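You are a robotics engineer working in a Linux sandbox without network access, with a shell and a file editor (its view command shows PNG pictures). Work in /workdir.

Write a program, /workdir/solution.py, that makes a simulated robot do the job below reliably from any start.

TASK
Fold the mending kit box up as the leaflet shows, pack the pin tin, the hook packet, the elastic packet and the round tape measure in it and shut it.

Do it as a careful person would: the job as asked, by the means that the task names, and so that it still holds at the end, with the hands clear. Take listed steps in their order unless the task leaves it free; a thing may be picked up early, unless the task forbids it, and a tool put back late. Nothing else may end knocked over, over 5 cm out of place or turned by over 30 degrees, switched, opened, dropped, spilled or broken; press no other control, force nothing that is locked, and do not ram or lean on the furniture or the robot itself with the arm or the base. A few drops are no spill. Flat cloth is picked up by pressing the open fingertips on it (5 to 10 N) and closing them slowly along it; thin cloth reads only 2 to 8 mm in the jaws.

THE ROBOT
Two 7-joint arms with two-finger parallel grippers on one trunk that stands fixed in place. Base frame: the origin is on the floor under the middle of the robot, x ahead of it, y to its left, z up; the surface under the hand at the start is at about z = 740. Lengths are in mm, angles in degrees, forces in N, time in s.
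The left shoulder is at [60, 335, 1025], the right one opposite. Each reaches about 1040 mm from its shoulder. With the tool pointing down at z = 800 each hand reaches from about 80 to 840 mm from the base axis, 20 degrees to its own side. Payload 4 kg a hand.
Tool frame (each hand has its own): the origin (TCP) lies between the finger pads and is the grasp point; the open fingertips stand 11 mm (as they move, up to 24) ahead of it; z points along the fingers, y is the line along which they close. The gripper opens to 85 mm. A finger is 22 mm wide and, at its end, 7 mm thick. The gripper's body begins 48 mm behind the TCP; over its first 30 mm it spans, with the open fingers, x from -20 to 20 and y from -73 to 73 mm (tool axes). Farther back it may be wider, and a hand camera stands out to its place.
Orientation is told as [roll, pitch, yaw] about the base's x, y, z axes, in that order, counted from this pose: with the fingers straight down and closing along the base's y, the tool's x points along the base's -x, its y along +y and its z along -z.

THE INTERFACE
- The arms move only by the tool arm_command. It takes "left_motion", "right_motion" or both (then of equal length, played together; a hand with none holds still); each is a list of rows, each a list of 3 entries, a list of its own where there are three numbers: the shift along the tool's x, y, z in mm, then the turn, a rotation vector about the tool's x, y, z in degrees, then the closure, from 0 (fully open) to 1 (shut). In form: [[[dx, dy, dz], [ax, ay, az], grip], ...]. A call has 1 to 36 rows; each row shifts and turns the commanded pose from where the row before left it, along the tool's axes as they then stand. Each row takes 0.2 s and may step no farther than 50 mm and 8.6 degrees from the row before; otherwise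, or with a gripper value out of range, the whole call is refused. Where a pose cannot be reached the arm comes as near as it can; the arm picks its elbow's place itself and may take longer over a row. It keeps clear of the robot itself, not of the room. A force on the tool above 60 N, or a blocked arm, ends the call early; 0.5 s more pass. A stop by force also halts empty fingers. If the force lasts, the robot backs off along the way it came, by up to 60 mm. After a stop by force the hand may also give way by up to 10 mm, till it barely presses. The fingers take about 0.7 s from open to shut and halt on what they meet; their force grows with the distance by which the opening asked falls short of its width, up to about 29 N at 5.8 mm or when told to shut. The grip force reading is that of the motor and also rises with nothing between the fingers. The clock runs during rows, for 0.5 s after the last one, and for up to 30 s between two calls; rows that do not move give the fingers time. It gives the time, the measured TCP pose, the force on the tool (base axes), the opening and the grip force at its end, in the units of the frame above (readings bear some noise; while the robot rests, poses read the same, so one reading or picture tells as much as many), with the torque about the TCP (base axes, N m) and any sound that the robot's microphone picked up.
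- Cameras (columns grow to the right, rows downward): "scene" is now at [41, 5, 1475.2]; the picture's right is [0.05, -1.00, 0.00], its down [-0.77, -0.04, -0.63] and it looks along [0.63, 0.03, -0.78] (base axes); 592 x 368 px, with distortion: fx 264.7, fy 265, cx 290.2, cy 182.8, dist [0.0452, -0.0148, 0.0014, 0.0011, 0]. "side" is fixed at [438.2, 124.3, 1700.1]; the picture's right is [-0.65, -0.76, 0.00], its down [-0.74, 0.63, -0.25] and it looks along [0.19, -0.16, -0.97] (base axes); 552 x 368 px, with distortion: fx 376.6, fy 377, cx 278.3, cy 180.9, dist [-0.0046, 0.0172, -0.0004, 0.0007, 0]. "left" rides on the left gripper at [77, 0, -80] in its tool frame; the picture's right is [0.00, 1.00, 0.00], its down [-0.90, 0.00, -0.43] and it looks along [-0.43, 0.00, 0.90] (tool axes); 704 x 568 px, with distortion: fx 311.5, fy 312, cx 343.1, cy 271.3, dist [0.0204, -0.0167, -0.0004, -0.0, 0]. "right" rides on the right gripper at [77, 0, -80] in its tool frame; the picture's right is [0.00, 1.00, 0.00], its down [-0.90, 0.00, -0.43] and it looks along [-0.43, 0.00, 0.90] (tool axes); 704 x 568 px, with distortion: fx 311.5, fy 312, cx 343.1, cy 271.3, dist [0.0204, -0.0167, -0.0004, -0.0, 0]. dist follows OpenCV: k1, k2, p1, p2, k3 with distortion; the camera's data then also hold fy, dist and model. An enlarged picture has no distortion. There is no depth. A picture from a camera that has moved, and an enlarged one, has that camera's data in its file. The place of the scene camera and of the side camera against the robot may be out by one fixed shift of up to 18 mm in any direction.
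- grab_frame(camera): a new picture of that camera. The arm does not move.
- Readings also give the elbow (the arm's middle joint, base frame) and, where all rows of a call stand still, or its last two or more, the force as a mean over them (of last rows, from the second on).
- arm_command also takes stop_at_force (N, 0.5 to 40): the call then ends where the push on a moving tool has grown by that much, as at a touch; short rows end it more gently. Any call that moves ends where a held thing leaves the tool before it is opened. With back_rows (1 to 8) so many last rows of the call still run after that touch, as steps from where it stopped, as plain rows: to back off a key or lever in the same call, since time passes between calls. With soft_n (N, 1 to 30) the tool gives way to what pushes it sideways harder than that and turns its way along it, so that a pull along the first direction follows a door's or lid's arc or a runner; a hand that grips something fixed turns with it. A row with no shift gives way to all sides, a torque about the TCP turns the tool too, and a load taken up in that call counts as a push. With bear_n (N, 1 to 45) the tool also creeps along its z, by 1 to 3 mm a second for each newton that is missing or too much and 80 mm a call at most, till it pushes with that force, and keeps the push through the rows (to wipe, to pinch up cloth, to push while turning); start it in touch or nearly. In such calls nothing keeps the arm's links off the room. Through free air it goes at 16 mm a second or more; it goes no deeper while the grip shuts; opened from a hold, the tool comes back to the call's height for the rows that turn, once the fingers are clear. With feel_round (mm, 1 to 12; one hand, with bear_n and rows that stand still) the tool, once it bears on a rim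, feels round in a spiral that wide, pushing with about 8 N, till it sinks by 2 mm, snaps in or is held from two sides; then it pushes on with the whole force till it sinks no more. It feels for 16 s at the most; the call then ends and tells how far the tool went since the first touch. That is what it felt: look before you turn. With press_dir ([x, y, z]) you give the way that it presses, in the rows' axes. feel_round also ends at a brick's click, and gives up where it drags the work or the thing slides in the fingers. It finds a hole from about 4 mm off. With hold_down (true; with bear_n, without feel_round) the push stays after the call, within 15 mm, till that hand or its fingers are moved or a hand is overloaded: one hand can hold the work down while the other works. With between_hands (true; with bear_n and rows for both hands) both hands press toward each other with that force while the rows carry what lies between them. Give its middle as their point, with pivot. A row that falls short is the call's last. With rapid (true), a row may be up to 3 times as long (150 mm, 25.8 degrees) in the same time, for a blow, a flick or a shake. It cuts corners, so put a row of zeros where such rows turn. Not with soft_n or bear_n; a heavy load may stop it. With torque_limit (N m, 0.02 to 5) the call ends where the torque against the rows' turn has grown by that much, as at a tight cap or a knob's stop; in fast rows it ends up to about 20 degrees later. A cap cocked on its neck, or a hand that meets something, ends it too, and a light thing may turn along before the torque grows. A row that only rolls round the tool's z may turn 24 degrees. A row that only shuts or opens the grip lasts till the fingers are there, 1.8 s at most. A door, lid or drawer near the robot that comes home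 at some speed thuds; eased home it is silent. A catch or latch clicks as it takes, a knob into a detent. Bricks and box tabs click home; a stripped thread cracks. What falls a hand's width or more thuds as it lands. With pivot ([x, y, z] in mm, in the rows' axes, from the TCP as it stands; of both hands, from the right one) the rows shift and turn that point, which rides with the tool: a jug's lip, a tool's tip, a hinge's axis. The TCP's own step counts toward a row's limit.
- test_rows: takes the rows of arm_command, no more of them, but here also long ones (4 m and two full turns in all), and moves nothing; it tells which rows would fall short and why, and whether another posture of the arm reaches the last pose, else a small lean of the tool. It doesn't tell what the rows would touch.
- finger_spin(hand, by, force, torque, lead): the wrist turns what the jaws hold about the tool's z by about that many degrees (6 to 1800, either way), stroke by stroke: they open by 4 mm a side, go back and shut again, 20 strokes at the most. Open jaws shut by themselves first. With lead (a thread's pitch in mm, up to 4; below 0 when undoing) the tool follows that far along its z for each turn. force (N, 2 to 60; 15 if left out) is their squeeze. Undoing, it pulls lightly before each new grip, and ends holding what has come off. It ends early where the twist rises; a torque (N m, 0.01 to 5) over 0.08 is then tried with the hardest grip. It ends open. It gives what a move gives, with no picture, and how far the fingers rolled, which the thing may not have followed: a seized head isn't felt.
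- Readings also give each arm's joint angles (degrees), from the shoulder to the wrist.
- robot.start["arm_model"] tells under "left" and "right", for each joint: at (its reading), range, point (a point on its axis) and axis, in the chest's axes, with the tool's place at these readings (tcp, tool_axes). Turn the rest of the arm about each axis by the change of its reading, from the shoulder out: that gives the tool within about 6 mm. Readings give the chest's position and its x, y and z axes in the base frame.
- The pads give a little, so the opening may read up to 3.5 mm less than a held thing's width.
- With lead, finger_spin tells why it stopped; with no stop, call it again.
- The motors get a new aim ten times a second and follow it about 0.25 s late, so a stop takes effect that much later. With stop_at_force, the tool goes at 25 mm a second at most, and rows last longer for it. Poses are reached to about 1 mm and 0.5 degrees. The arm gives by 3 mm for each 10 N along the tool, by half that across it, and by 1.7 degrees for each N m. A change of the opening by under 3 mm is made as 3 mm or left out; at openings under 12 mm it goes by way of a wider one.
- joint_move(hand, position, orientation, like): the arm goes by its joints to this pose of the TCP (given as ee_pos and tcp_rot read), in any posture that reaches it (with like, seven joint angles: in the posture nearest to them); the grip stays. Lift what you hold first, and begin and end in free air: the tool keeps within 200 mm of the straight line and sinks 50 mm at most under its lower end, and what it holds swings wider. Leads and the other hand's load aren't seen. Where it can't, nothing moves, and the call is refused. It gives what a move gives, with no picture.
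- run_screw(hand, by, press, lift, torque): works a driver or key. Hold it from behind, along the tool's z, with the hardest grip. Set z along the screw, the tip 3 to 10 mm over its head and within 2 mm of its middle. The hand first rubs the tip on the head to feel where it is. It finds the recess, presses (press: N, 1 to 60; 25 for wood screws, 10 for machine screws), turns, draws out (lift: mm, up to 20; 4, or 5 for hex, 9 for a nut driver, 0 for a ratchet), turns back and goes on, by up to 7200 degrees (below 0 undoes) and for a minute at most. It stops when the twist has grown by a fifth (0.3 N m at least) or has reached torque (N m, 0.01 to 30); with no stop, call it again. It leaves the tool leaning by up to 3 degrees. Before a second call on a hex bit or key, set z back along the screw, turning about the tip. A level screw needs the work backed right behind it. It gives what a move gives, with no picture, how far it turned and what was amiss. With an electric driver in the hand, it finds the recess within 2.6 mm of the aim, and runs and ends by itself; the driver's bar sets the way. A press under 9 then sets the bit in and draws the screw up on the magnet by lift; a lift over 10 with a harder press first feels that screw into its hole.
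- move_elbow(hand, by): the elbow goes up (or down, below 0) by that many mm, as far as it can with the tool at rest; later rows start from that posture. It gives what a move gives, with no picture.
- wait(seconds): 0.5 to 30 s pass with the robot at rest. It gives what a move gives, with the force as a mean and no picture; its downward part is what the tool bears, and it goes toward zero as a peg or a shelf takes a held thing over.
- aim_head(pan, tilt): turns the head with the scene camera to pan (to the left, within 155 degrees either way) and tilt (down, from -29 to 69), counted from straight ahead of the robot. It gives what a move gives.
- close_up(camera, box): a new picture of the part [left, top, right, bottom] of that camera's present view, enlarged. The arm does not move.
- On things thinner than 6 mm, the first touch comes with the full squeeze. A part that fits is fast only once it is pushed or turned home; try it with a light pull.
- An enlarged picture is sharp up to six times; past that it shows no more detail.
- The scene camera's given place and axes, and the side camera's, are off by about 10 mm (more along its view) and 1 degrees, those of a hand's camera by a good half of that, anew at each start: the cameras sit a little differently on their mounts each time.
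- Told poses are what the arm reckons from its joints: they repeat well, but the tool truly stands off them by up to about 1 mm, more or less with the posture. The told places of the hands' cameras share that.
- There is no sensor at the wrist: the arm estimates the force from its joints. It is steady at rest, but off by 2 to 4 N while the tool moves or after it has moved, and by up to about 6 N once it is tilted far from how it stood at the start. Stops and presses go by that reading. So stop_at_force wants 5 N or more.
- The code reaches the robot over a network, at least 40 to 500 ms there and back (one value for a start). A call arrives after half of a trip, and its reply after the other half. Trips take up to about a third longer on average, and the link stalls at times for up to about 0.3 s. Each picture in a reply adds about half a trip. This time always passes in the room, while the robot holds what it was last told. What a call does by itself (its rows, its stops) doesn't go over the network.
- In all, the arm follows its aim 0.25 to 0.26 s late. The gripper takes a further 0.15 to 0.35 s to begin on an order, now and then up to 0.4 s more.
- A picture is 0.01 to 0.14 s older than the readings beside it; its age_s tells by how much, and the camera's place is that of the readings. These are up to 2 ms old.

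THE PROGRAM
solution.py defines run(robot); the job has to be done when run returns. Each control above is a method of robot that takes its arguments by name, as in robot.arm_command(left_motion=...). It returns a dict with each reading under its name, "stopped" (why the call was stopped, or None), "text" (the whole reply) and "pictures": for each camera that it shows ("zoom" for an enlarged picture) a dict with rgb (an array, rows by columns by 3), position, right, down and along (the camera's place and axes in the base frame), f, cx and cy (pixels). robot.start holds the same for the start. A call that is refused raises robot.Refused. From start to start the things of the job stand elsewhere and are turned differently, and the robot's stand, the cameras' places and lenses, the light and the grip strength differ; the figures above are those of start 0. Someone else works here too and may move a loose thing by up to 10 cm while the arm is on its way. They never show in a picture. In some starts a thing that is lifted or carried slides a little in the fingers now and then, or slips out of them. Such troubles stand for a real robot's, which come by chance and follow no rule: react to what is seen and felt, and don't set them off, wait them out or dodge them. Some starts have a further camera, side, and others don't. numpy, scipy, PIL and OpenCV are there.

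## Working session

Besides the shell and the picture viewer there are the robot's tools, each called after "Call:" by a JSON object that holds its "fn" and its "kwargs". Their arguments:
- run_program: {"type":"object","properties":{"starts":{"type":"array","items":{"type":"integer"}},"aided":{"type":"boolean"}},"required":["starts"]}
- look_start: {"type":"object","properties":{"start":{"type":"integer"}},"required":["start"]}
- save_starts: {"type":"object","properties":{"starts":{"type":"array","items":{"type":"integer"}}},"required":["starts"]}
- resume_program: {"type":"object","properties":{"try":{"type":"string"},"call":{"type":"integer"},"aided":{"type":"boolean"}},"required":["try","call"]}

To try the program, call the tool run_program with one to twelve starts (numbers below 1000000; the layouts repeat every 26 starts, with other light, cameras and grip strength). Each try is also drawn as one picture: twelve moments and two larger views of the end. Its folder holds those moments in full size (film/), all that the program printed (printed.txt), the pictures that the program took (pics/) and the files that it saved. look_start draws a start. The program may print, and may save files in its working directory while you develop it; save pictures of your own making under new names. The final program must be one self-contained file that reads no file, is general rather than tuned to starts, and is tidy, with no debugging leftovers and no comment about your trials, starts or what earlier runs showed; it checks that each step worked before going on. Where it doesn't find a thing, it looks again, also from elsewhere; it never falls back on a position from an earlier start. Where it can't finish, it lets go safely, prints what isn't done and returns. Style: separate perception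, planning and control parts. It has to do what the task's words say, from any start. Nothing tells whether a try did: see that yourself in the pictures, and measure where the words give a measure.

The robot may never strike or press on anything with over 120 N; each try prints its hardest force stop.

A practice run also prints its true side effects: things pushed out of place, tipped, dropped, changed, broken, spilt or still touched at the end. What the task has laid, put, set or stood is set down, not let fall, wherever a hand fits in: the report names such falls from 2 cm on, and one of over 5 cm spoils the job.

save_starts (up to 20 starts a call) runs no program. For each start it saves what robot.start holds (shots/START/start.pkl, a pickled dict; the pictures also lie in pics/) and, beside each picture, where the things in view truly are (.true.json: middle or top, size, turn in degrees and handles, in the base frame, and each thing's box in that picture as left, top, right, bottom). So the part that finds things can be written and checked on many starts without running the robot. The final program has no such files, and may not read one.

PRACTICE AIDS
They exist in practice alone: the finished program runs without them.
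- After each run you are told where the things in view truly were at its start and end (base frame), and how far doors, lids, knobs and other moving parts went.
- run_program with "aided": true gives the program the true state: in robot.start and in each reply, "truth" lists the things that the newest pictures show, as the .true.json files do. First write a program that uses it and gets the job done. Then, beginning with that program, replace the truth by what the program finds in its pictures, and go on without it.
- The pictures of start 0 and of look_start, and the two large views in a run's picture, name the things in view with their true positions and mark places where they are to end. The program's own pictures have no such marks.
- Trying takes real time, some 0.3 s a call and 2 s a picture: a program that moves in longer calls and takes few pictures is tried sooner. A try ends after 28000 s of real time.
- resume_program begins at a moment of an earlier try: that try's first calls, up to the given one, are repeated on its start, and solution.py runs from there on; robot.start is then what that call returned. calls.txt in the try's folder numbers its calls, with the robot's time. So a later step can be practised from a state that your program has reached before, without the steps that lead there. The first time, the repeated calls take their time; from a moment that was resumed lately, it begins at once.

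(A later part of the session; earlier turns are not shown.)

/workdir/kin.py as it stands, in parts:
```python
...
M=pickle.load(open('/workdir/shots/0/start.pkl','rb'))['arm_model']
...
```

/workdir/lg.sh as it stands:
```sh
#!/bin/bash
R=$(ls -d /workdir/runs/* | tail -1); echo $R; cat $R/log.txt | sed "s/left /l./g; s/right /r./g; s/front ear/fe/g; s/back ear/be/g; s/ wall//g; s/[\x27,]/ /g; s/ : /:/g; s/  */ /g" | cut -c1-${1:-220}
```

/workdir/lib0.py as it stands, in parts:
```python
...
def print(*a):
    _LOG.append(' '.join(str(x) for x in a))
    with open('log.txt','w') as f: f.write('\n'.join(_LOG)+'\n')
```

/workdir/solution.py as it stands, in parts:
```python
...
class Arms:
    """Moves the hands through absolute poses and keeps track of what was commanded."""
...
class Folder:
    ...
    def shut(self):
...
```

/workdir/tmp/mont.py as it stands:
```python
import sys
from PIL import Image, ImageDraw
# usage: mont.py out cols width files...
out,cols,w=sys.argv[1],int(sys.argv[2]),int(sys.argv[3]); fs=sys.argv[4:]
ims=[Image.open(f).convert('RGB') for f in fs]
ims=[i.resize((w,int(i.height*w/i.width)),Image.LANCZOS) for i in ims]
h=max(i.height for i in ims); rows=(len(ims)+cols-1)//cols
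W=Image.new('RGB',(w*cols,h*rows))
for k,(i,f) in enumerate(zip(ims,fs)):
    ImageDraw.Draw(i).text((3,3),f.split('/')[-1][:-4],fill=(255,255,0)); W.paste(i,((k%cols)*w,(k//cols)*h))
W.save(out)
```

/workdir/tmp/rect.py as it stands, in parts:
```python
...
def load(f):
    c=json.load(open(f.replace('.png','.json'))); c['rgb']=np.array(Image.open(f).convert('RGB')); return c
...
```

```bash
cd /workdir; ./lg.sh 230 | tail -22; python3 tmp/mont.py tmp/m.png 2 700 $(ls runs/031*/pics/*zoom.png | tail -1) $(ls runs/032*/pics/*zoom.png | tail -1)
```

```text
/workdir/runs/032_start19
 TRUTH [570.0 0.0 741.0] -6.0 0 { wall top:90.6 lid:86.8 lid flap:91.0 back:86.9 front:89.4 inner:88.5 r.be:89.4 l.be:89.4 r.fe:89.6 r.lid wing:90.7 l.lid wing:92.0}
t425 r [558 -134 838] e[0.0 -0.4 0.1] F[3 2 0] w0 
t427 l [578 48 800] e[-0.2 -0.1 -0.1] F[2 0 -2] w85 
t430 l [590 149 950] e[0.3 1.0 0.2] F[1 -1 -2] w85 
 TRUTH [570.0 0.0 741.0] -6.0 0 { wall top:90.6 lid flap:90.9 front:89.4 inner:88.5 r.fe:89.6 lid:86.8 r.lid wing:90.7 l.lid wing:91.9 r.side:90.0 l.side:89.8 back:86.9 r.be:89.4}
 TRUTH [570.0 0.0 741.0] -6.0 0 { wall top:90.6 lid flap:90.9 front:89.4 inner:88.5 r.fe:89.6 lid:86.8 r.lid wing:90.7 l.lid wing:91.9 r.side:90.0 l.side:89.8 back:86.9 r.be:89.4}
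t448 r [564 -58 873] e[-0.0 -0.3 0.3] F[2 0 0] w0 
t451 r [564 -58 809] e[0.4 0.5 5.8] F[-1 0 10] w0 
 TRUTH [571.0 0.0 741.0] -6.0 0 { wall top:90.6 inner:88.6 lid flap:84.5 front:89.4 lid:95.1 r.fe:89.6 l.lid wing:91.3 r.lid wing:90.2 l.side:89.8 r.side:90.0 back:87.6}
t458 r [564 -58 823] e[-0.2 0.0 -0.2] F[1 2 -1] w0 
t460 r [547 -207 963] e[-0.4 -0.3 0.1] F[0 2 -1] w0 
 TRUTH [571.0 0.0 742.0] -6.0 0 { back:87.6 r.be:89.4 l.be:89.4 lid:95.0 wall top:90.6 front:89.4 inner:88.6 lid flap:84.6 r.fe:89.6 r.lid wing:90.2}
 TRUTH [571.0 0.0 742.0] -6.0 0 { back:87.6 r.be:89.4 l.be:89.4 lid:95.0 wall top:90.6 front:89.4 inner:88.6 lid flap:84.6 r.fe:89.6 r.lid wing:90.2}
 TRUTH [571.0 0.0 742.0] -6.0 0 { back:87.6 r.be:89.4 l.be:89.4 lid:95.0 wall top:90.6 front:89.4 inner:88.6 lid flap:84.6 r.fe:89.6 r.lid wing:90.2}
 TRUTH [571.0 0.0 742.0] -6.0 0 { back:87.6 r.be:89.4 l.be:89.4 lid:95.0 wall top:90.6 front:89.4 inner:88.6 lid flap:84.6 r.fe:89.6 r.lid wing:90.2}
```

View /workdir/tmp/m.png

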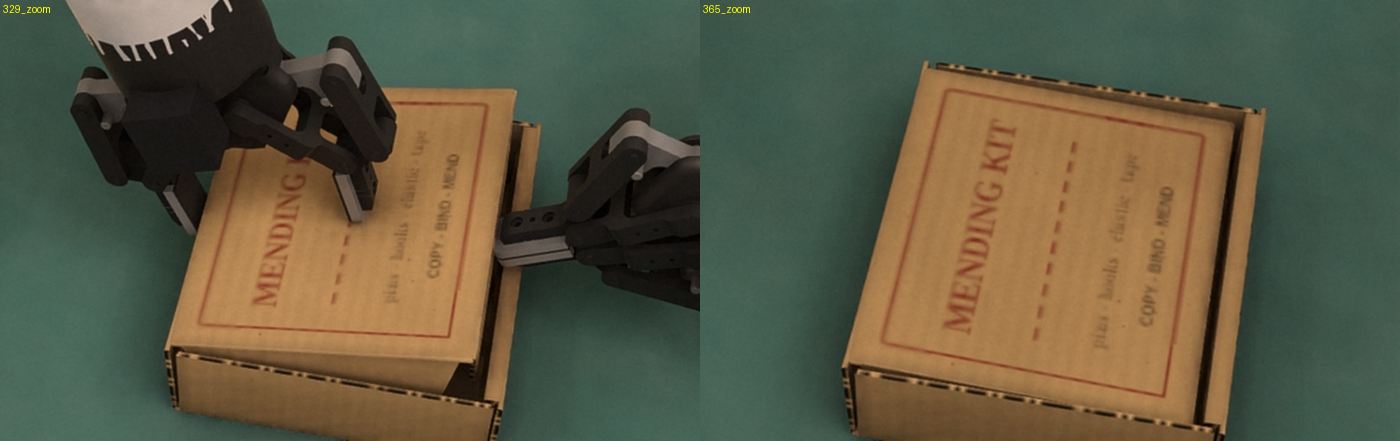

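```bash
cd /workdir
grep -l -i "drag" runs/*/solution.py; python3 - <<'EOF'
import json,glob
for s in range(20):
    th={}
    for f in glob.glob(f'shots/{s}/pics/*.true.json'):
        for t in json.load(open(f))['things']: th[t['name']]=t
    b=th.get('mending kit box')
    o={n.split()[0]:(tuple(int(v) for v in t['centre'][:2]),t.get('yaw')) for n,t in th.items() if not n.startswith('mending') and 'centre' in t}
    print(s,b and (b['centre'],b['yaw']),o)
EOF
```

```text
runs/027_start19/solution.py
runs/028_start19/solution.py
runs/029_start19/solution.py
runs/030_start19/solution.py
runs/031_start19/solution.py
runs/032_start19/solution.py
0 ([584.0, -12.0, 741.0], 17.0) {'pin': ((550, -272), 139.0), 'hook': ((702, -293), -131.0), 'elastic': ((616, 345), 161.0), 'round': ((753, 196), -124.0)}
1 ([617.0, -52.0, 741.0], -21.0) {'pin': ((711, -424), 163.0), 'hook': ((617, -340), -67.0), 'elastic': ((664, 423), 170.0), 'round': ((516, 314), 159.0)}
2 ([486.0, 184.0, 741.0], -168.0) {'pin': ((477, -202), 44.0), 'hook': ((391, -173), 32.0), 'elastic': ((479, 552), -17.0), 'round': ((509, 468), -111.0)}
3 ([538.0, -55.0, 741.0], -16.0) {'pin': ((467, -328), -101.0), 'hook': ((446, -484), -32.0), 'elastic': ((411, 231), 18.0), 'round': ((447, 329), 24.0)}
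4 ([566.0, 155.0, 741.0], -180.0) {'pin': ((696, -175), -166.0), 'hook': ((717, -265), 105.0), 'elastic': ((620, 424), 35.0), 'round': ((584, 538), 101.0)}
5 ([637.0, -14.0, 741.0], -5.0) {'pin': ((602, -258), -34.0), 'hook': ((667, -460), -80.0), 'elastic': ((668, 456), 99.0), 'round': ((865, 251), -25.0)}
6 ([631.0, -171.0, 741.0], -4.0) {'pin': ((506, -395), -82.0), 'hook': ((601, -462), 117.0), 'elastic': ((451, 77), 169.0), 'round': ((575, 248), 78.0)}
7 ([589.0, 69.0, 741.0], -142.0) {'pin': ((776, -447), -173.0), 'hook': ((852, -282), 168.0), 'elastic': ((501, 393), 150.0), 'round': ((785, 262), 60.0)}
8 ([623.0, -4.0, 741.0], 154.0) {'pin': ((685, -283), -125.0), 'hook': ((574, -396), -52.0), 'elastic': ((690, 319), 54.0), 'round': ((763, 433), 93.0)}
9 ([635.0, -80.0, 741.0], 8.0) {'pin': ((566, -427), 24.0), 'hook': ((663, -427), 63.0), 'elastic': ((637, 421), 148.0), 'round': ((868, 250), 24.0)}
10 ([544.0, -30.0, 741.0], 20.0) {'pin': ((542, -299), -5.0), 'hook': ((445, -334), 146.0), 'elastic': ((742, 497), 140.0), 'round': ((629, 323), -171.0)}
11 ([573.0, -63.0, 741.0], 31.0) {'pin': ((522, -297), 115.0), 'hook': ((733, -288), 138.0), 'elastic': ((473, 438), -67.0), 'round': ((656, 226), -57.0)}
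12 ([604.0, 60.0, 741.0], 10.0) {'pin': ((401, -24), 120.0), 'hook': ((705, -347), -35.0), 'elastic': ((386, 276), 62.0), 'round': ((415, 483), 124.0)}
13 ([617.0, -32.0, 741.0], -6.0) {'pin': ((652, -316), 123.0), 'hook': ((566, -393), 125.0), 'elastic': ((663, 450), -4.0), 'round': ((564, 334), -19.0)}
14 ([621.0, 58.0, 741.0], 166.0) {'pin': ((609, -307), 61.0), 'hook': ((735, -240), 128.0), 'elastic': ((791, 282), -34.0), 'round': ((644, 375), -56.0)}
15 ([627.0, -116.0, 741.0], 9.0) {'pin': ((834, -135), -23.0), 'hook': ((616, -407), 77.0), 'elastic': ((601, 437), -30.0), 'round': ((631, 306), -162.0)}
16 ([602.0, -92.0, 741.0], 11.0) {'pin': ((425, -279), 60.0), 'hook': ((559, -412), -43.0), 'elastic': ((561, 340), 126.0), 'round': ((434, 266), 175.0)}
17 ([646.0, 76.0, 741.0], -12.0) {'pin': ((569, -191), -22.0), 'hook': ((672, -341), 31.0), 'elastic': ((766, 426), -121.0), 'round': ((856, 333), -48.0)}
18 ([604.0, 21.0, 741.0], 34.0) {'pin': ((554, -251), -57.0), 'hook': ((737, -201), -72.0), 'elastic': ((629, 371), 154.0), 'round': ((525, 374), 179.0)}
19 ([567.0, 6.0, 741.0], -4.0) {'pin': ((607, -267), -136.0), 'hook': ((570, -367), -100.0), 'elastic': ((680, 417), -139.0), 'round': ((546, 451), 98.0)}
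```

```bash
cd /workdir; cat tmp/rect.py; python3 tmp/mont.py tmp/m.png 4 490 $(for s in 0 1 2 3 4 5 6 7 8 9 10 11 12 13 14 15 16 17 18 19; do ls shots/$s/pics/*scene.png; done); cat shots/0/pics/000_scene.json
```

```text
import json,numpy as np,cv2,sys
from PIL import Image
def load(f):
    c=json.load(open(f.replace('.png','.json'))); c['rgb']=np.array(Image.open(f).convert('RGB')); return c
def project(c,P):
    d=P-np.array(c['position']); x=d@np.array(c['right']); y=d@np.array(c['down']); z=d@np.array(c['along'])
    x=x/z;y=y/z
    if 'dist' in c:
        k1,k2,p1,p2,k3=c['dist']; r2=x*x+y*y; k=1+k1*r2+k2*r2*r2+k3*r2**3
        x,y=x*k+2*p1*x*y+p2*(r2+2*x*x), y*k+p1*(r2+2*y*y)+2*p2*x*y
    return np.stack([c['f']*x+c['cx'],c.get('fy',c['f'])*y+c['cy']],-1)
def rect(c,o,yaw,z,u0,u1,v0,v1,s):
    a=np.radians(yaw); ex=np.array([np.cos(a),np.sin(a),0]); ey=np.array([-np.sin(a),np.cos(a),0])
    V,U=np.meshgrid(np.arange(v0,v1,1/s),np.arange(u0,u1,1/s))
    P=np.array([o[0],o[1],z])+U[...,None]*ex+V[...,None]*ey
    uv=project(c,P).astype(np.float32)
    return cv2.remap(c['rgb'],uv[...,0],uv[...,1],cv2.INTER_CUBIC)
if __name__=='__main__':
    s=3
    A=rect(load('runs/004_start5/pics/009_zoom.png'),[637,-14],-5,743,-150,150,-200,320,s)
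    B=rect(load('runs/004_start5/pics/010_zoom.png'),[637,-14],-5,743,-150,150,-200,320,s)
    A[:,250*s:]=B[:,250*s:]
    for v in range(-200,320,20):
        cv2.line(A,((v+200)*s,0),((v+200)*s,10),(255,255,0)); cv2.putText(A,str(v),((v+200)*s-10,24),0,.4,(255,255,0))
    for u in range(-140,150,20):
        cv2.line(A,(0,(u+150)*s),(10,(u+150)*s),(255,255,0)); cv2.putText(A,str(u),(12,(u+150)*s+4),0,.4,(255,255,0))
    Image.fromarray(A).save('tmp/a.png')
    W=Image.new('RGB',(1184,746)); W.paste(Image.open('runs/004_start5/pics/012_zoom.png').resize((1184,746),Image.LANCZOS)); W.save('tmp/b.png')
def unproject(c,uv,z):
    K=np.array([[c['f'],0,c['cx']],[0,c.get('fy',c['f']),c['cy']],[0,0,1.]])
    n=cv2.undistortPoints(np.array(uv,float).reshape(-1,1,2),K,np.array(c.get('dist',[0]*5),float)).reshape(-1,2)
    d=n[:,:1]*np.array(c['right'])+n[:,1:]*np.array(c['down'])+np.array(c['along']); p=np.array(c['position'])
    return p+d*((z-p[2])/d[:,2:])
{"position": [41.0, 5.0, 1475.2], "right": [0.0509, -0.9987, 0.0], "down": [-0.774, -0.0395, -0.6319], "along": [0.6311, 0.0322, -0.7751], "f": 264.7, "cx": 290.2, "cy": 182.8, "fy": 265.0, "dist": [0.0452, -0.0148, 0.0014, 0.0011, 0], "model": "radial", "age_s": 0.08}
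```

View /workdir/tmp/m.png

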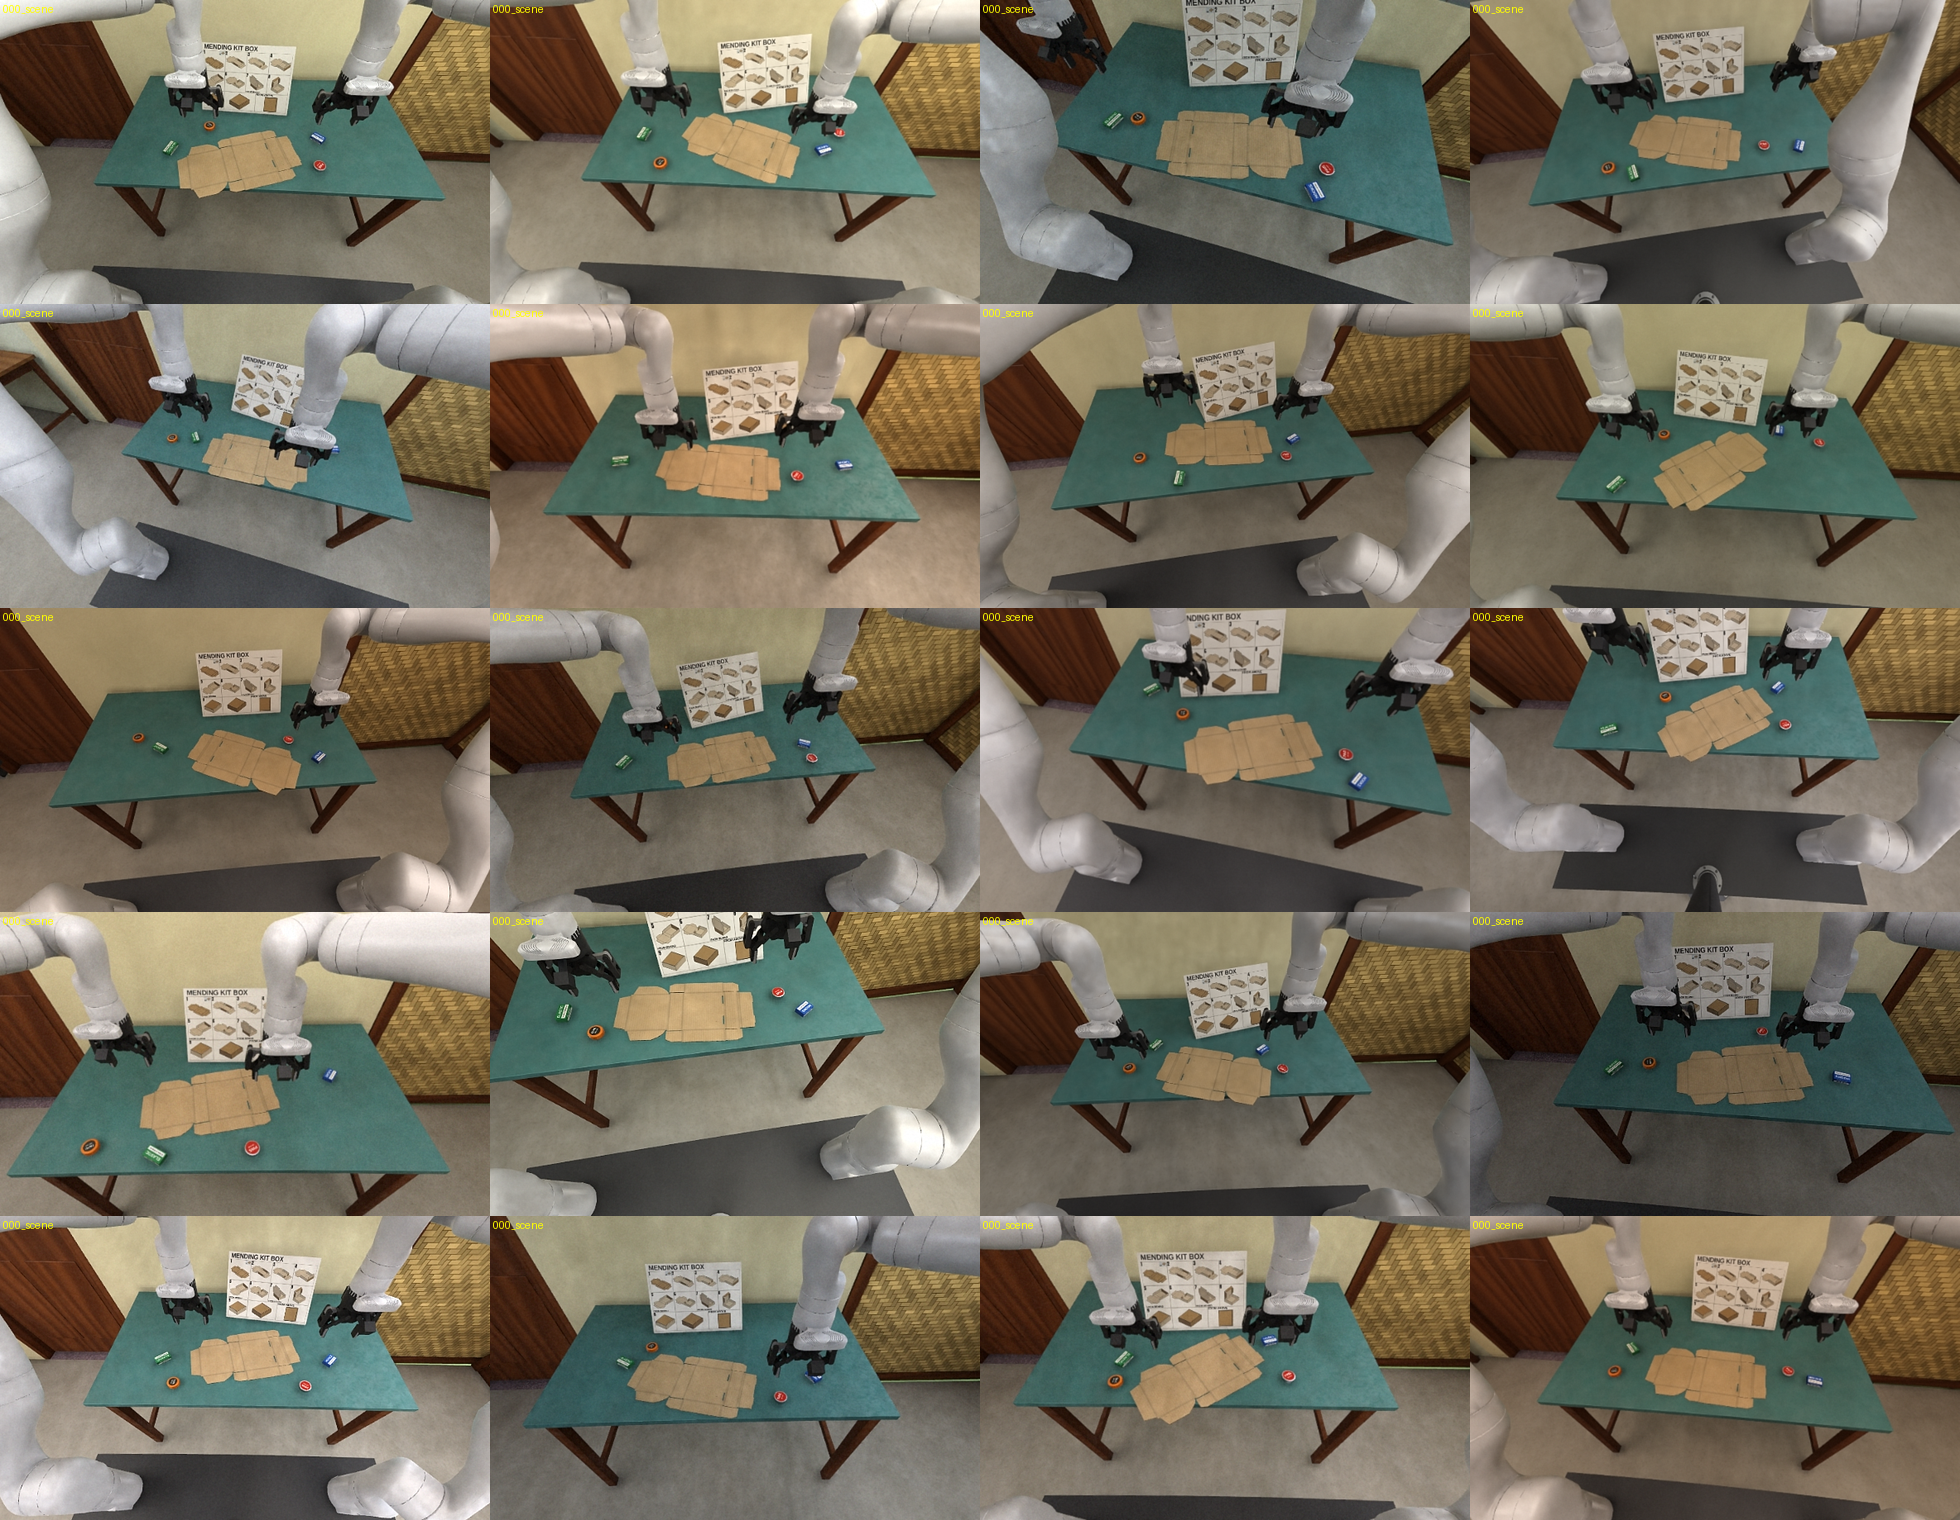

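```bash
cd /workdir; cat kin.py; for r in runs/01[0-7]*; do echo "== $r"; grep -n -i "slide\|shove\|goal\|target" $r/solution.py | head -5; done
```

```text
"""Offline arm model for choosing poses."""
import numpy as np, pickle
from scipy.spatial.transform import Rotation as Rot
M=pickle.load(open('/workdir/shots/0/start.pkl','rb'))['arm_model']
CH=np.array([0,0,1024.8])
def fk(h,q):
    m=M[h]; R=np.eye(3); t=np.zeros(3); pts=[]; axs=[]
    for a,p,q0,qi in zip(m['axis'],m['point'],m['at'],q):
        a=np.array(a); a=a/np.linalg.norm(a); p=np.array(p)
        pts.append(R@p+t+CH); axs.append(R@a)
        Q=Rot.from_rotvec(a*np.radians(qi-q0)).as_matrix()
        t=t+R@(p-Q@p); R=R@Q
    return R@np.array(m['tcp'])+t+CH, R@np.array(m['tool_axes']).T, np.array(pts), np.array(axs)
def ik(h,p,R,q=None,it=60):
    q=np.array(M[h]['at'] if q is None else q,float); lim=np.array(M[h]['range'])
    for i in range(it):
        pp,RR,pts,axs=fk(h,q)
        e=np.r_[(p-pp)/300,Rot.from_matrix(R@RR.T).as_rotvec()]
        if np.abs(e).max()<2e-4 and i>3: break
        e=e*min(1,0.3/(np.linalg.norm(e)+1e-9))
        J=np.vstack([np.cross(axs,pp-pts).T/300,axs.T])
        Jp=J.T@np.linalg.inv(J@J.T+1e-3*np.eye(6))
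        g=np.zeros(7); g[:3]=np.cross(axs[:3],pts[3]-pts[:3])[:,2]/400*0.05*(i<it//2)
        q=np.clip(q+np.degrees(Jp@e+(np.eye(7)-Jp@J)@g),lim[:,0],lim[:,1])
    pp,RR,pts,axs=fk(h,q)
    return q,np.linalg.norm(p-pp),np.degrees(np.linalg.norm(Rot.from_matrix(R@RR.T).as_rotvec())),pts
if __name__=='__main__':
    p,R,pts,_=fk('left',[29.1,87.2,17.1,1.1,-23.5,108.5,-18.6]); print(p,pts,np.linalg.norm(pts[5]-pts[1]))
== runs/010_start5
== runs/011_start5
== runs/012_start5
== runs/013_start5
== runs/014_start5
== runs/015_start19
== runs/016_start19
277:    The pad bites on the flap's edge so that friction lifts it, then slides under it and presses it over.
== runs/017_start19
```

```bash
cd /workdir; for r in 010 011 012 013 014; do echo "== $r"; sed -n '/^def run/,$p' runs/${r}*/solution.py | head -32 | cut -c1-190; done | head -120; python3 -c "
import kin; print(kin.M['left']['range'])"
```

```text
== 010
def run(robot):
    b=Bot(robot)
    o,B=flat_pose(robot.start['truth'])
    def P(u,v,z,R,L=24.4): return o+B@np.array([u,v,z])-L*R[:,2]
    RL=B@R0
    b.go('left',P(0,60,60,RL),RL,1)
    b.go('left',P(0,60,8,RL))
    b.go('left',P(0,60,0,RL),v=3)
    b.go('left',b.p['left']+[-100,0,-2],v=3)
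    b.truth()
    for i in range(4):
        x=b.truth()['box']['centre'][0]
        if x<531: break
        b.go('left',b.p['left']+[527-x,0,0],v=3)
    b.go('left',b.p['left']+[0,0,50])
    o,B=flat_pose(robot.grab_frame(camera='side')['truth'])
    if o[0]>545: return
    RL=B@Rx(-35)@Rz(90)@R0
    b.go('left',P(10,55,60,RL,11),RL,0)
    b.go('left',P(10,55,12,RL,11))
    b.go('left',P(10,55,-2,RL,11),v=3)
    RR=B@Ry(-35)@R0
    b.go('right',P(-170,-30,60,RR),RR,1)
    b.go('right',P(-170,-30,-25,RR))
    b.go('right',P(-120,-30,-25,RR),v=10)
    b.truth()
    for z in (-15,-10,-5,0,6,12,18):
        b.go('right',P(-120+(z+25)*.3,-30,z,RR),v=3)
        b.truth()
    robot.close_up(camera='scene',box=[230,130,370,260])
    b.go('right',P(-150,-30,10,RR),v=20)
    b.truth()
== 011
def run(robot):
    b=Bot(robot)
    o,B=flat_pose(robot.grab_frame(camera='side')['truth'])
    def P(u,v,z,R,L=24.4): return o+B@np.array([u,v,z])-L*R[:,2]
    RL=B@Ry(25)@Rz(180)@R0
    b.go('left',b.p['left']+[0,0,50],B@Rz(90)@R0,0)
    b.go('left',P(-30,0,60,RL,11),RL,0)
    b.go('left',P(-30,0,12,RL,11))
    b.go('left',P(-30,0,-4,RL,11),v=3)
    RR=B@Ry(-35)@R0
    up=-RR[:,0]
    def C(u,z): return P(u,0,z,RR)-11*up
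    def W(a,r):
        a=np.radians(a); return C(-86.5-r*np.cos(a)-1.5*np.sin(a),1.5+r*np.sin(a)-1.5*np.cos(a))
    b.go('right',P(-170,0,60,RR),RR,1)
    b.go('right',C(-160,-12))
    b.go('right',C(-126,-12),v=10)
    b.go('right',W(15,40),v=5)
    prev=15
    for a in (30,45,60,75,90,105,120,135,150):
        b.path('right',[(W(x,40),RR,1) for x in np.arange(max(15,prev-40),a+1,5)],v=8)
        b.truth(); prev=a
        if a==120: robot.close_up(camera='scene',box=[230,130,370,260])
        b.path('right',[(W(x,40),RR,1) for x in np.arange(a,max(0,a*.4-15),-10)],v=10)
        b.truth()
    robot.wait(seconds=20); b.truth()
    robot.wait(seconds=30); b.truth()
== 012
def run(robot):
    b=Bot(robot)
    o,B=flat_pose(robot.start['truth'])
    def P(u,v,z,R,L=24.4): return o+B@np.array([u,v,z])-L*R[:,2]
    RL=B@Ry(20)@Rz(180)@R0
    b.go('right',b.p['right']+[-100,-100,0])
    b.go('left',b.p['left'],B@Rz(90)@R0,0)
    b.go('left',P(-30,0,60,RL,11),RL,0)
    b.go('left',P(-30,0,12,RL,11))
    b.go('left',P(-30,0,3,RL,11),v=3)
    b.go('left',bear_n=35,hold_down=True,press_dir=(RL.T@[0,0,-1]).tolist())
    print(b.last['text'])
    RR=B@Ry(-3)@R0
    b.go('right',P(-160,0,60,RR),RR,1)
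    b.go('right',P(-160,0,5,RR))
    b.go('right',P(-160,0,0.5,RR))
    for u in (-146,-142,-138,-135):
        b.go('right',P(u,0,0.5,RR))
    b.truth()
    def arc(a,r): return P(-86.5-r*np.cos(np.radians(a))-11,0,r*np.sin(np.radians(a)),RR)
    for a in (3,6,10,15,20,30):
        b.go('right',arc(a,37+a*.2),v=2)
        b.truth()
    print(b.last['text'])
    robot.close_up(camera='scene',box=[230,130,370,260])
    b.go('right',P(-150,0,22,RR),v=10)
    b.truth()
    RR=B@Ry(-35)@R0
    up=-RR[:,0]
    def C(u,z): return P(u,0,z,RR)-11*up
    def W(a,r):
        a=np.radians(a); return C(-86.5-r*np.cos(a)-1.5*np.sin(a),1.5+r*np.sin(a)-1.5*np.cos(a))
== 013
def run(robot):
    b=Bot(robot)
    o,B=flat_pose(robot.grab_frame(camera='side')['truth'])
    def P(u,v,z,R,L=24.4): return o+B@np.array([u,v,z])-L*R[:,2]
    RL=B@Ry(3)@Rz(180)@R0
    b.go('left',b.p['left']+[50,100,50],B@Rz(90)@R0,1)
    b.go('left',P(160,20,60,RL),RL,1)
    RH=B@Ry(-30)@R0
    b.go('right',P(35,20,60,RH,11),RH,0)
    b.go('right',P(35,20,14,RH,11))
    b.go('right',P(35,20,7,RH,11),v=3)
    b.go('right',bear_n=35,hold_down=True,press_dir=(RH.T@[0,0,-1]).tolist())
    b.go('left',P(160,20,5,RL))
    b.go('left',P(160,20,0.5,RL))
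    for u in (146,142,138,135):
        b.go('left',P(u,20,0.5,RL)); print(b.last['right_ft_force'],b.last['right_ee_pos'])
    b.truth()
    def arc(a,r): return P(86.5+r*np.cos(np.radians(a))+11,20,r*np.sin(np.radians(a)),RL)
    for a in (3,6,10,15,20,30):
        b.go('left',arc(a,37+a*.2),v=2)
        b.truth()
    robot.close_up(camera='scene',box=[230,130,370,260])
    b.go('left',P(150,20,22,RL),v=10)
    b.truth()
    b.go('left',P(150,150,100,RL))
[[-175.0, 175.0], [-126.0, 126.0], [-175.0, 175.0], [2.0, 145.0], [-175.0, 175.0], [-117.0, 117.0], [-175.0, 175.0]]
```

```bash
cd /workdir; sed -n '/^def run/,$p' runs/022*/solution.py; sed -n '/^def run/,$p' runs/021*/solution.py; python3 - <<'EOF'
import pickle
s=pickle.load(open('shots/0/start.pkl','rb')); print({k:(type(v).__name__ if k in('pictures','arm_model','text','truth') else v) for k,v in s.items()})
import json; print(json.load(open('runs/032_start19/pics/365_zoom.json')))
from PIL import Image; print(Image.open('runs/032_start19/pics/365_zoom.png').size)
for i in range(20):
    s=pickle.load(open(f'shots/{i}/start.pkl','rb')); print(i,s['left_ee_pos'],s['left_tcp_rot'],s['right_ee_pos'],s['right_tcp_rot'],s['left_joint angles'] if 'left_joint angles' in s else '', s['pictures']['scene']['f'], s['pictures']['left']['f'],s['pictures']['scene']['rgb'].shape,s['pictures']['left']['rgb'].shape)
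EOF
```

```text
def run(robot):
    arms = Arms(robot); f = true_frame(get_truth(arms, ('side', 'scene'))); k = Folder(arms, f)
    L, F = f.lid_hand, f.front_hand
    arms.move({F: [arms.shifted(F, UP * 70)]}, free=True)
    arms.move({F: [arms.shifted(F, 0, 0)]})
    for z in (54, 48, 42, 36, 54):
        arms.move({F: [k.at((0, -71, z), tool(-180), 0)]}, step=5)
        show_truth(arms)
    arms.move({F: [arms.shifted(F, UP * 25)]}, free=True)
    k.grip_front(F)
    arms.let_up(L, 110)
    k.frame = true_frame(show_truth(arms))
    for s in (1, -1):
        k.fold_ear(L, 'back', s, 150)
        show_truth(arms)
    k.let_go(F)
    k.frame = true_frame(show_truth(arms))
    arms.move({L: [k.at((-130, 260, 130), tool(90, 40), OPEN)], F: [k.at((0, -40, 130), tool(-90, -40), 0)]}, free=True)
    k.hold(F, 0, 165, tool(-90, -40))
    for s in (-1, 1):
        k.fold_flat_flap(L, (82 * s, 213), (s, 0), 41, tool(90, 40), 152)
        k.frame = true_frame(show_truth(arms))
    arms.move({L: [k.at((60, 330, 130), tool(180), OPEN)]}, free=True)
    k.fold_flat_flap(L, (0, 268.6), (0, 1), 40, tool(180), 165)
    show_truth(arms)
    arms.let_up(F, 100)
    show_truth(arms)
    snap(arms, f, centre=(0, 100, 20), half=230)
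def run(robot):
    arms = Arms(robot); f = true_frame(get_truth(arms, ('side', 'scene'))); k = Folder(arms, f)
    L, F = f.lid_hand, f.front_hand
    pose = k.pad((0, -76.5), (0, -1), tool(-180))
    arms.move({F: [pose(0.5, 25, 0, 38)]}, still=3)
    arms.move({F: [pose(0.5, 5, 0, 38)]}, step=5)
    show_truth(arms)
    for w in (30, 24, 18, 12):
        arms.move({F: [pose(0.5, 5, 0, w)]}, still=3)
        show_truth(arms)
    p, R, _ = pose(1.5, 5, 0, 10)
    arms.move({F: [(p, R, 0)]}, still=3)
    show_truth(arms)
    snap(arms, f, centre=(0, -70, 20), half=90, cams=(L,))
    for z in (3, 6, 9, 12):
        arms.move({F: [(p + UP * z, R, 0)]})
        show_truth(arms)
    log(arms.reading['text'])
    arms.move({F: [arms.shifted(F, 0, 30)]})
    show_truth(arms)
    snap(arms, f, centre=(0, -70, 20), half=90, cams=(L,))
{'stopped': None, 'text': 'str', 'time': 0.0, 'left_ee_pos': [518.7, 162.2, 1039.6], 'left_tcp_rot': [0.0, 0.0, 0.0], 'left_ft_force': [0.0, 0.0, 0.0], 'left_wrist_torque': [0.0, 0.0, 0.0], 'left_gripper_width': 85.1, 'left_gripper_force': 0.0, 'left_joint angles': [-2.7, 30.2, -39.2, 74.1, 18.7, 82.1, 144.9], 'left_elbow': [267.9, 347.3, 1390.0], 'right_ee_pos': [495.0, -224.2, 1051.1], 'right_tcp_rot': [0.0, -0.1, 0.0], 'right_ft_force': [0.0, 0.0, 0.0], 'right_wrist_torque': [0.0, 0.0, 0.0], 'right_gripper_width': 85.1, 'right_gripper_force': 0.1, 'right_joint angles': [-23.8, 31.6, -63.6, 80.6, 28.1, 84.7, 141.3], 'right_elbow': [254.1, -425.0, 1385.8], 'chest position': [-0.0, 0.0, 1024.8], 'chest axes': [[1.0, 0.0, 0.0], [0.0, 1.0, 0.0], [0.0, 0.0, 1.0]], 'head pan, tilt': [2.9, 50.8], 'pictures': 'dict', 'arm_model': 'dict'}
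{'position': [38.8, 7.2, 1472.8], 'right': [0.0757, -0.9971, 0.0], 'down': [-0.7884, -0.0598, -0.6122], 'along': [0.6104, 0.0463, -0.7907], 'f': 1708.8, 'cx': 202.6, 'cy': 187.8, 'age_s': 0.036}
(592, 373)
0 [518.7, 162.2, 1039.6] [0.0, 0.0, 0.0] [495.0, -224.2, 1051.1] [0.0, -0.1, 0.0] [-2.7, 30.2, -39.2, 74.1, 18.7, 82.1, 144.9] 264.7 311.5 (368, 592, 3) (568, 704, 3)
1 [497.8, 218.5, 1038.8] [-0.1, 0.0, 0.0] [504.7, -201.4, 976.4] [0.0, 0.0, 0.0] [-8.5, 23.9, -34.2, 82.0, 13.4, 78.2, 153.8] 261.8 311.5 (368, 592, 3) (568, 704, 3)
2 [481.0, 536.9, 990.9] [-0.1, 0.0, 0.0] [374.4, -35.1, 1056.4] [0.0, 0.0, 0.0] [-0.8, 27.3, 39.5, 86.7, -17.9, 72.5, -137.4] 301.1 311.5 (368, 592, 3) (568, 704, 3)
3 [439.9, 134.5, 1068.1] [-0.1, -0.1, 0.0] [519.0, -362.6, 1023.8] [0.1, -0.1, 0.0] [6.2, 18.6, -29.5, 82.5, 9.2, 81.2, 144.2] 237.8 311.5 (368, 592, 3) (568, 704, 3)
4 [455.7, 296.0, 1061.9] [-0.1, -0.1, 0.0] [373.1, -46.9, 1053.2] [-0.1, -0.1, 0.0] [-42.7, 27.2, -72.9, 88.2, 26.1, 83.8, 148.8] 221.5 311.5 (368, 592, 3) (568, 704, 3)
5 [516.3, 169.6, 1000.7] [0.0, 0.0, 0.0] [511.0, -186.1, 1026.7] [0.1, -0.1, -0.1] [0.1, 29.3, -31.0, 80.6, 15.2, 74.3, 148.0] 278.8 311.5 (368, 592, 3) (568, 704, 3)
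6 [542.3, 42.2, 1063.5] [0.0, 0.0, 0.0] [520.8, -349.4, 985.6] [-0.1, 0.0, 0.0] [23.5, 37.1, -16.7, 52.1, 10.0, 91.9, 143.4] 235.3 311.5 (368, 592, 3) (568, 704, 3)
7 [482.5, 249.2, 1032.8] [0.1, 0.0, 0.0] [510.9, -184.4, 1049.5] [0.0, 0.0, 0.0] [-27.0, 28.1, -59.0, 86.4, 24.3, 79.3, 146.4] 269.5 311.5 (368, 592, 3) (568, 704, 3)
8 [398.2, 659.8, 1004.3] [0.0, 0.0, 0.1] [532.8, -280.7, 988.3] [0.0, 0.0, 0.0] [-41.8, 24.2, 4.0, 83.4, -1.7, 72.5, -134.1] 249.5 311.5 (368, 592, 3) (568, 704, 3)
9 [511.5, 183.5, 995.2] [0.0, 0.0, 0.0] [475.2, -264.3, 1077.7] [0.1, 0.0, -0.1] [-6.7, 30.3, -39.8, 83.0, 19.7, 73.8, 145.3] 241.8 311.5 (368, 592, 3) (568, 704, 3)
10 [488.0, 239.3, 1016.8] [0.0, 0.0, 0.1] [488.5, -238.4, 1028.9] [0.0, 0.0, 0.0] [-23.6, 28.8, -55.6, 87.3, 24.0, 76.7, 145.7] 284.1 311.5 (368, 592, 3) (568, 704, 3)
11 [487.0, 240.9, 1075.3] [0.0, 0.0, 0.0] [507.5, -196.1, 1022.4] [0.1, -0.1, 0.0] [-4.8, 19.0, -23.6, 79.8, 7.5, 82.8, 161.4] 241.5 311.5 (368, 592, 3) (568, 704, 3)
12 [520.4, 303.5, 1020.8] [0.0, -0.1, 0.1] [454.3, -72.9, 1034.5] [0.1, -0.1, 0.1] [-31.5, 33.4, -59.3, 82.3, 28.7, 80.4, 151.6] 291.8 311.5 (368, 592, 3) (568, 704, 3)
13 [496.6, 219.9, 996.6] [-0.1, 0.0, 0.0] [500.9, -210.3, 1040.7] [0.0, 0.0, 0.1] [-11.8, 26.7, -39.2, 87.8, 17.4, 71.7, 150.1] 295.3 311.5 (368, 592, 3) (568, 704, 3)
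14 [480.7, 255.0, 1011.9] [0.1, -0.1, 0.1] [500.4, -212.3, 1055.0] [0.1, -0.1, 0.0] [-28.5, 29.1, -59.7, 89.9, 25.7, 75.8, 145.4] 251.0 311.5 (368, 592, 3) (568, 704, 3)
15 [518.1, 164.4, 1031.6] [0.0, 0.0, 0.0] [511.7, -184.1, 1014.6] [0.0, -0.1, 0.0] [-3.3, 30.3, -39.4, 75.6, 18.9, 80.6, 144.8] 298.0 311.5 (368, 592, 3) (568, 704, 3)
16 [521.8, 150.2, 1013.3] [-0.1, 0.0, 0.0] [451.2, -303.0, 1035.6] [0.0, 0.0, 0.0] [-2.9, 32.9, -42.1, 76.2, 21.7, 79.0, 141.4] 234.4 311.5 (368, 592, 3) (568, 704, 3)
17 [288.1, 593.3, 1052.1] [0.0, 0.0, 0.0] [431.0, -160.7, 1053.4] [0.0, 0.0, 0.0] [-55.4, 6.4, -6.8, 98.8, 0.7, 74.9, -131.5] 296.8 311.5 (368, 592, 3) (568, 704, 3)
18 [494.2, 224.4, 979.4] [0.0, 0.0, 0.0] [441.4, -127.3, 1057.7] [0.0, 0.0, 0.0] [-18.0, 30.2, -49.2, 90.2, 23.8, 70.6, 144.7] 293.9 311.5 (368, 592, 3) (568, 704, 3)
19 [492.0, 229.8, 1040.5] [0.0, 0.0, 0.0] [501.3, -210.7, 1052.9] [0.0, -0.1, 0.0] [-4.2, 21.1, -24.9, 83.6, 9.0, 77.3, 158.9] 262.9 311.5 (368, 592, 3) (568, 704, 3)
```

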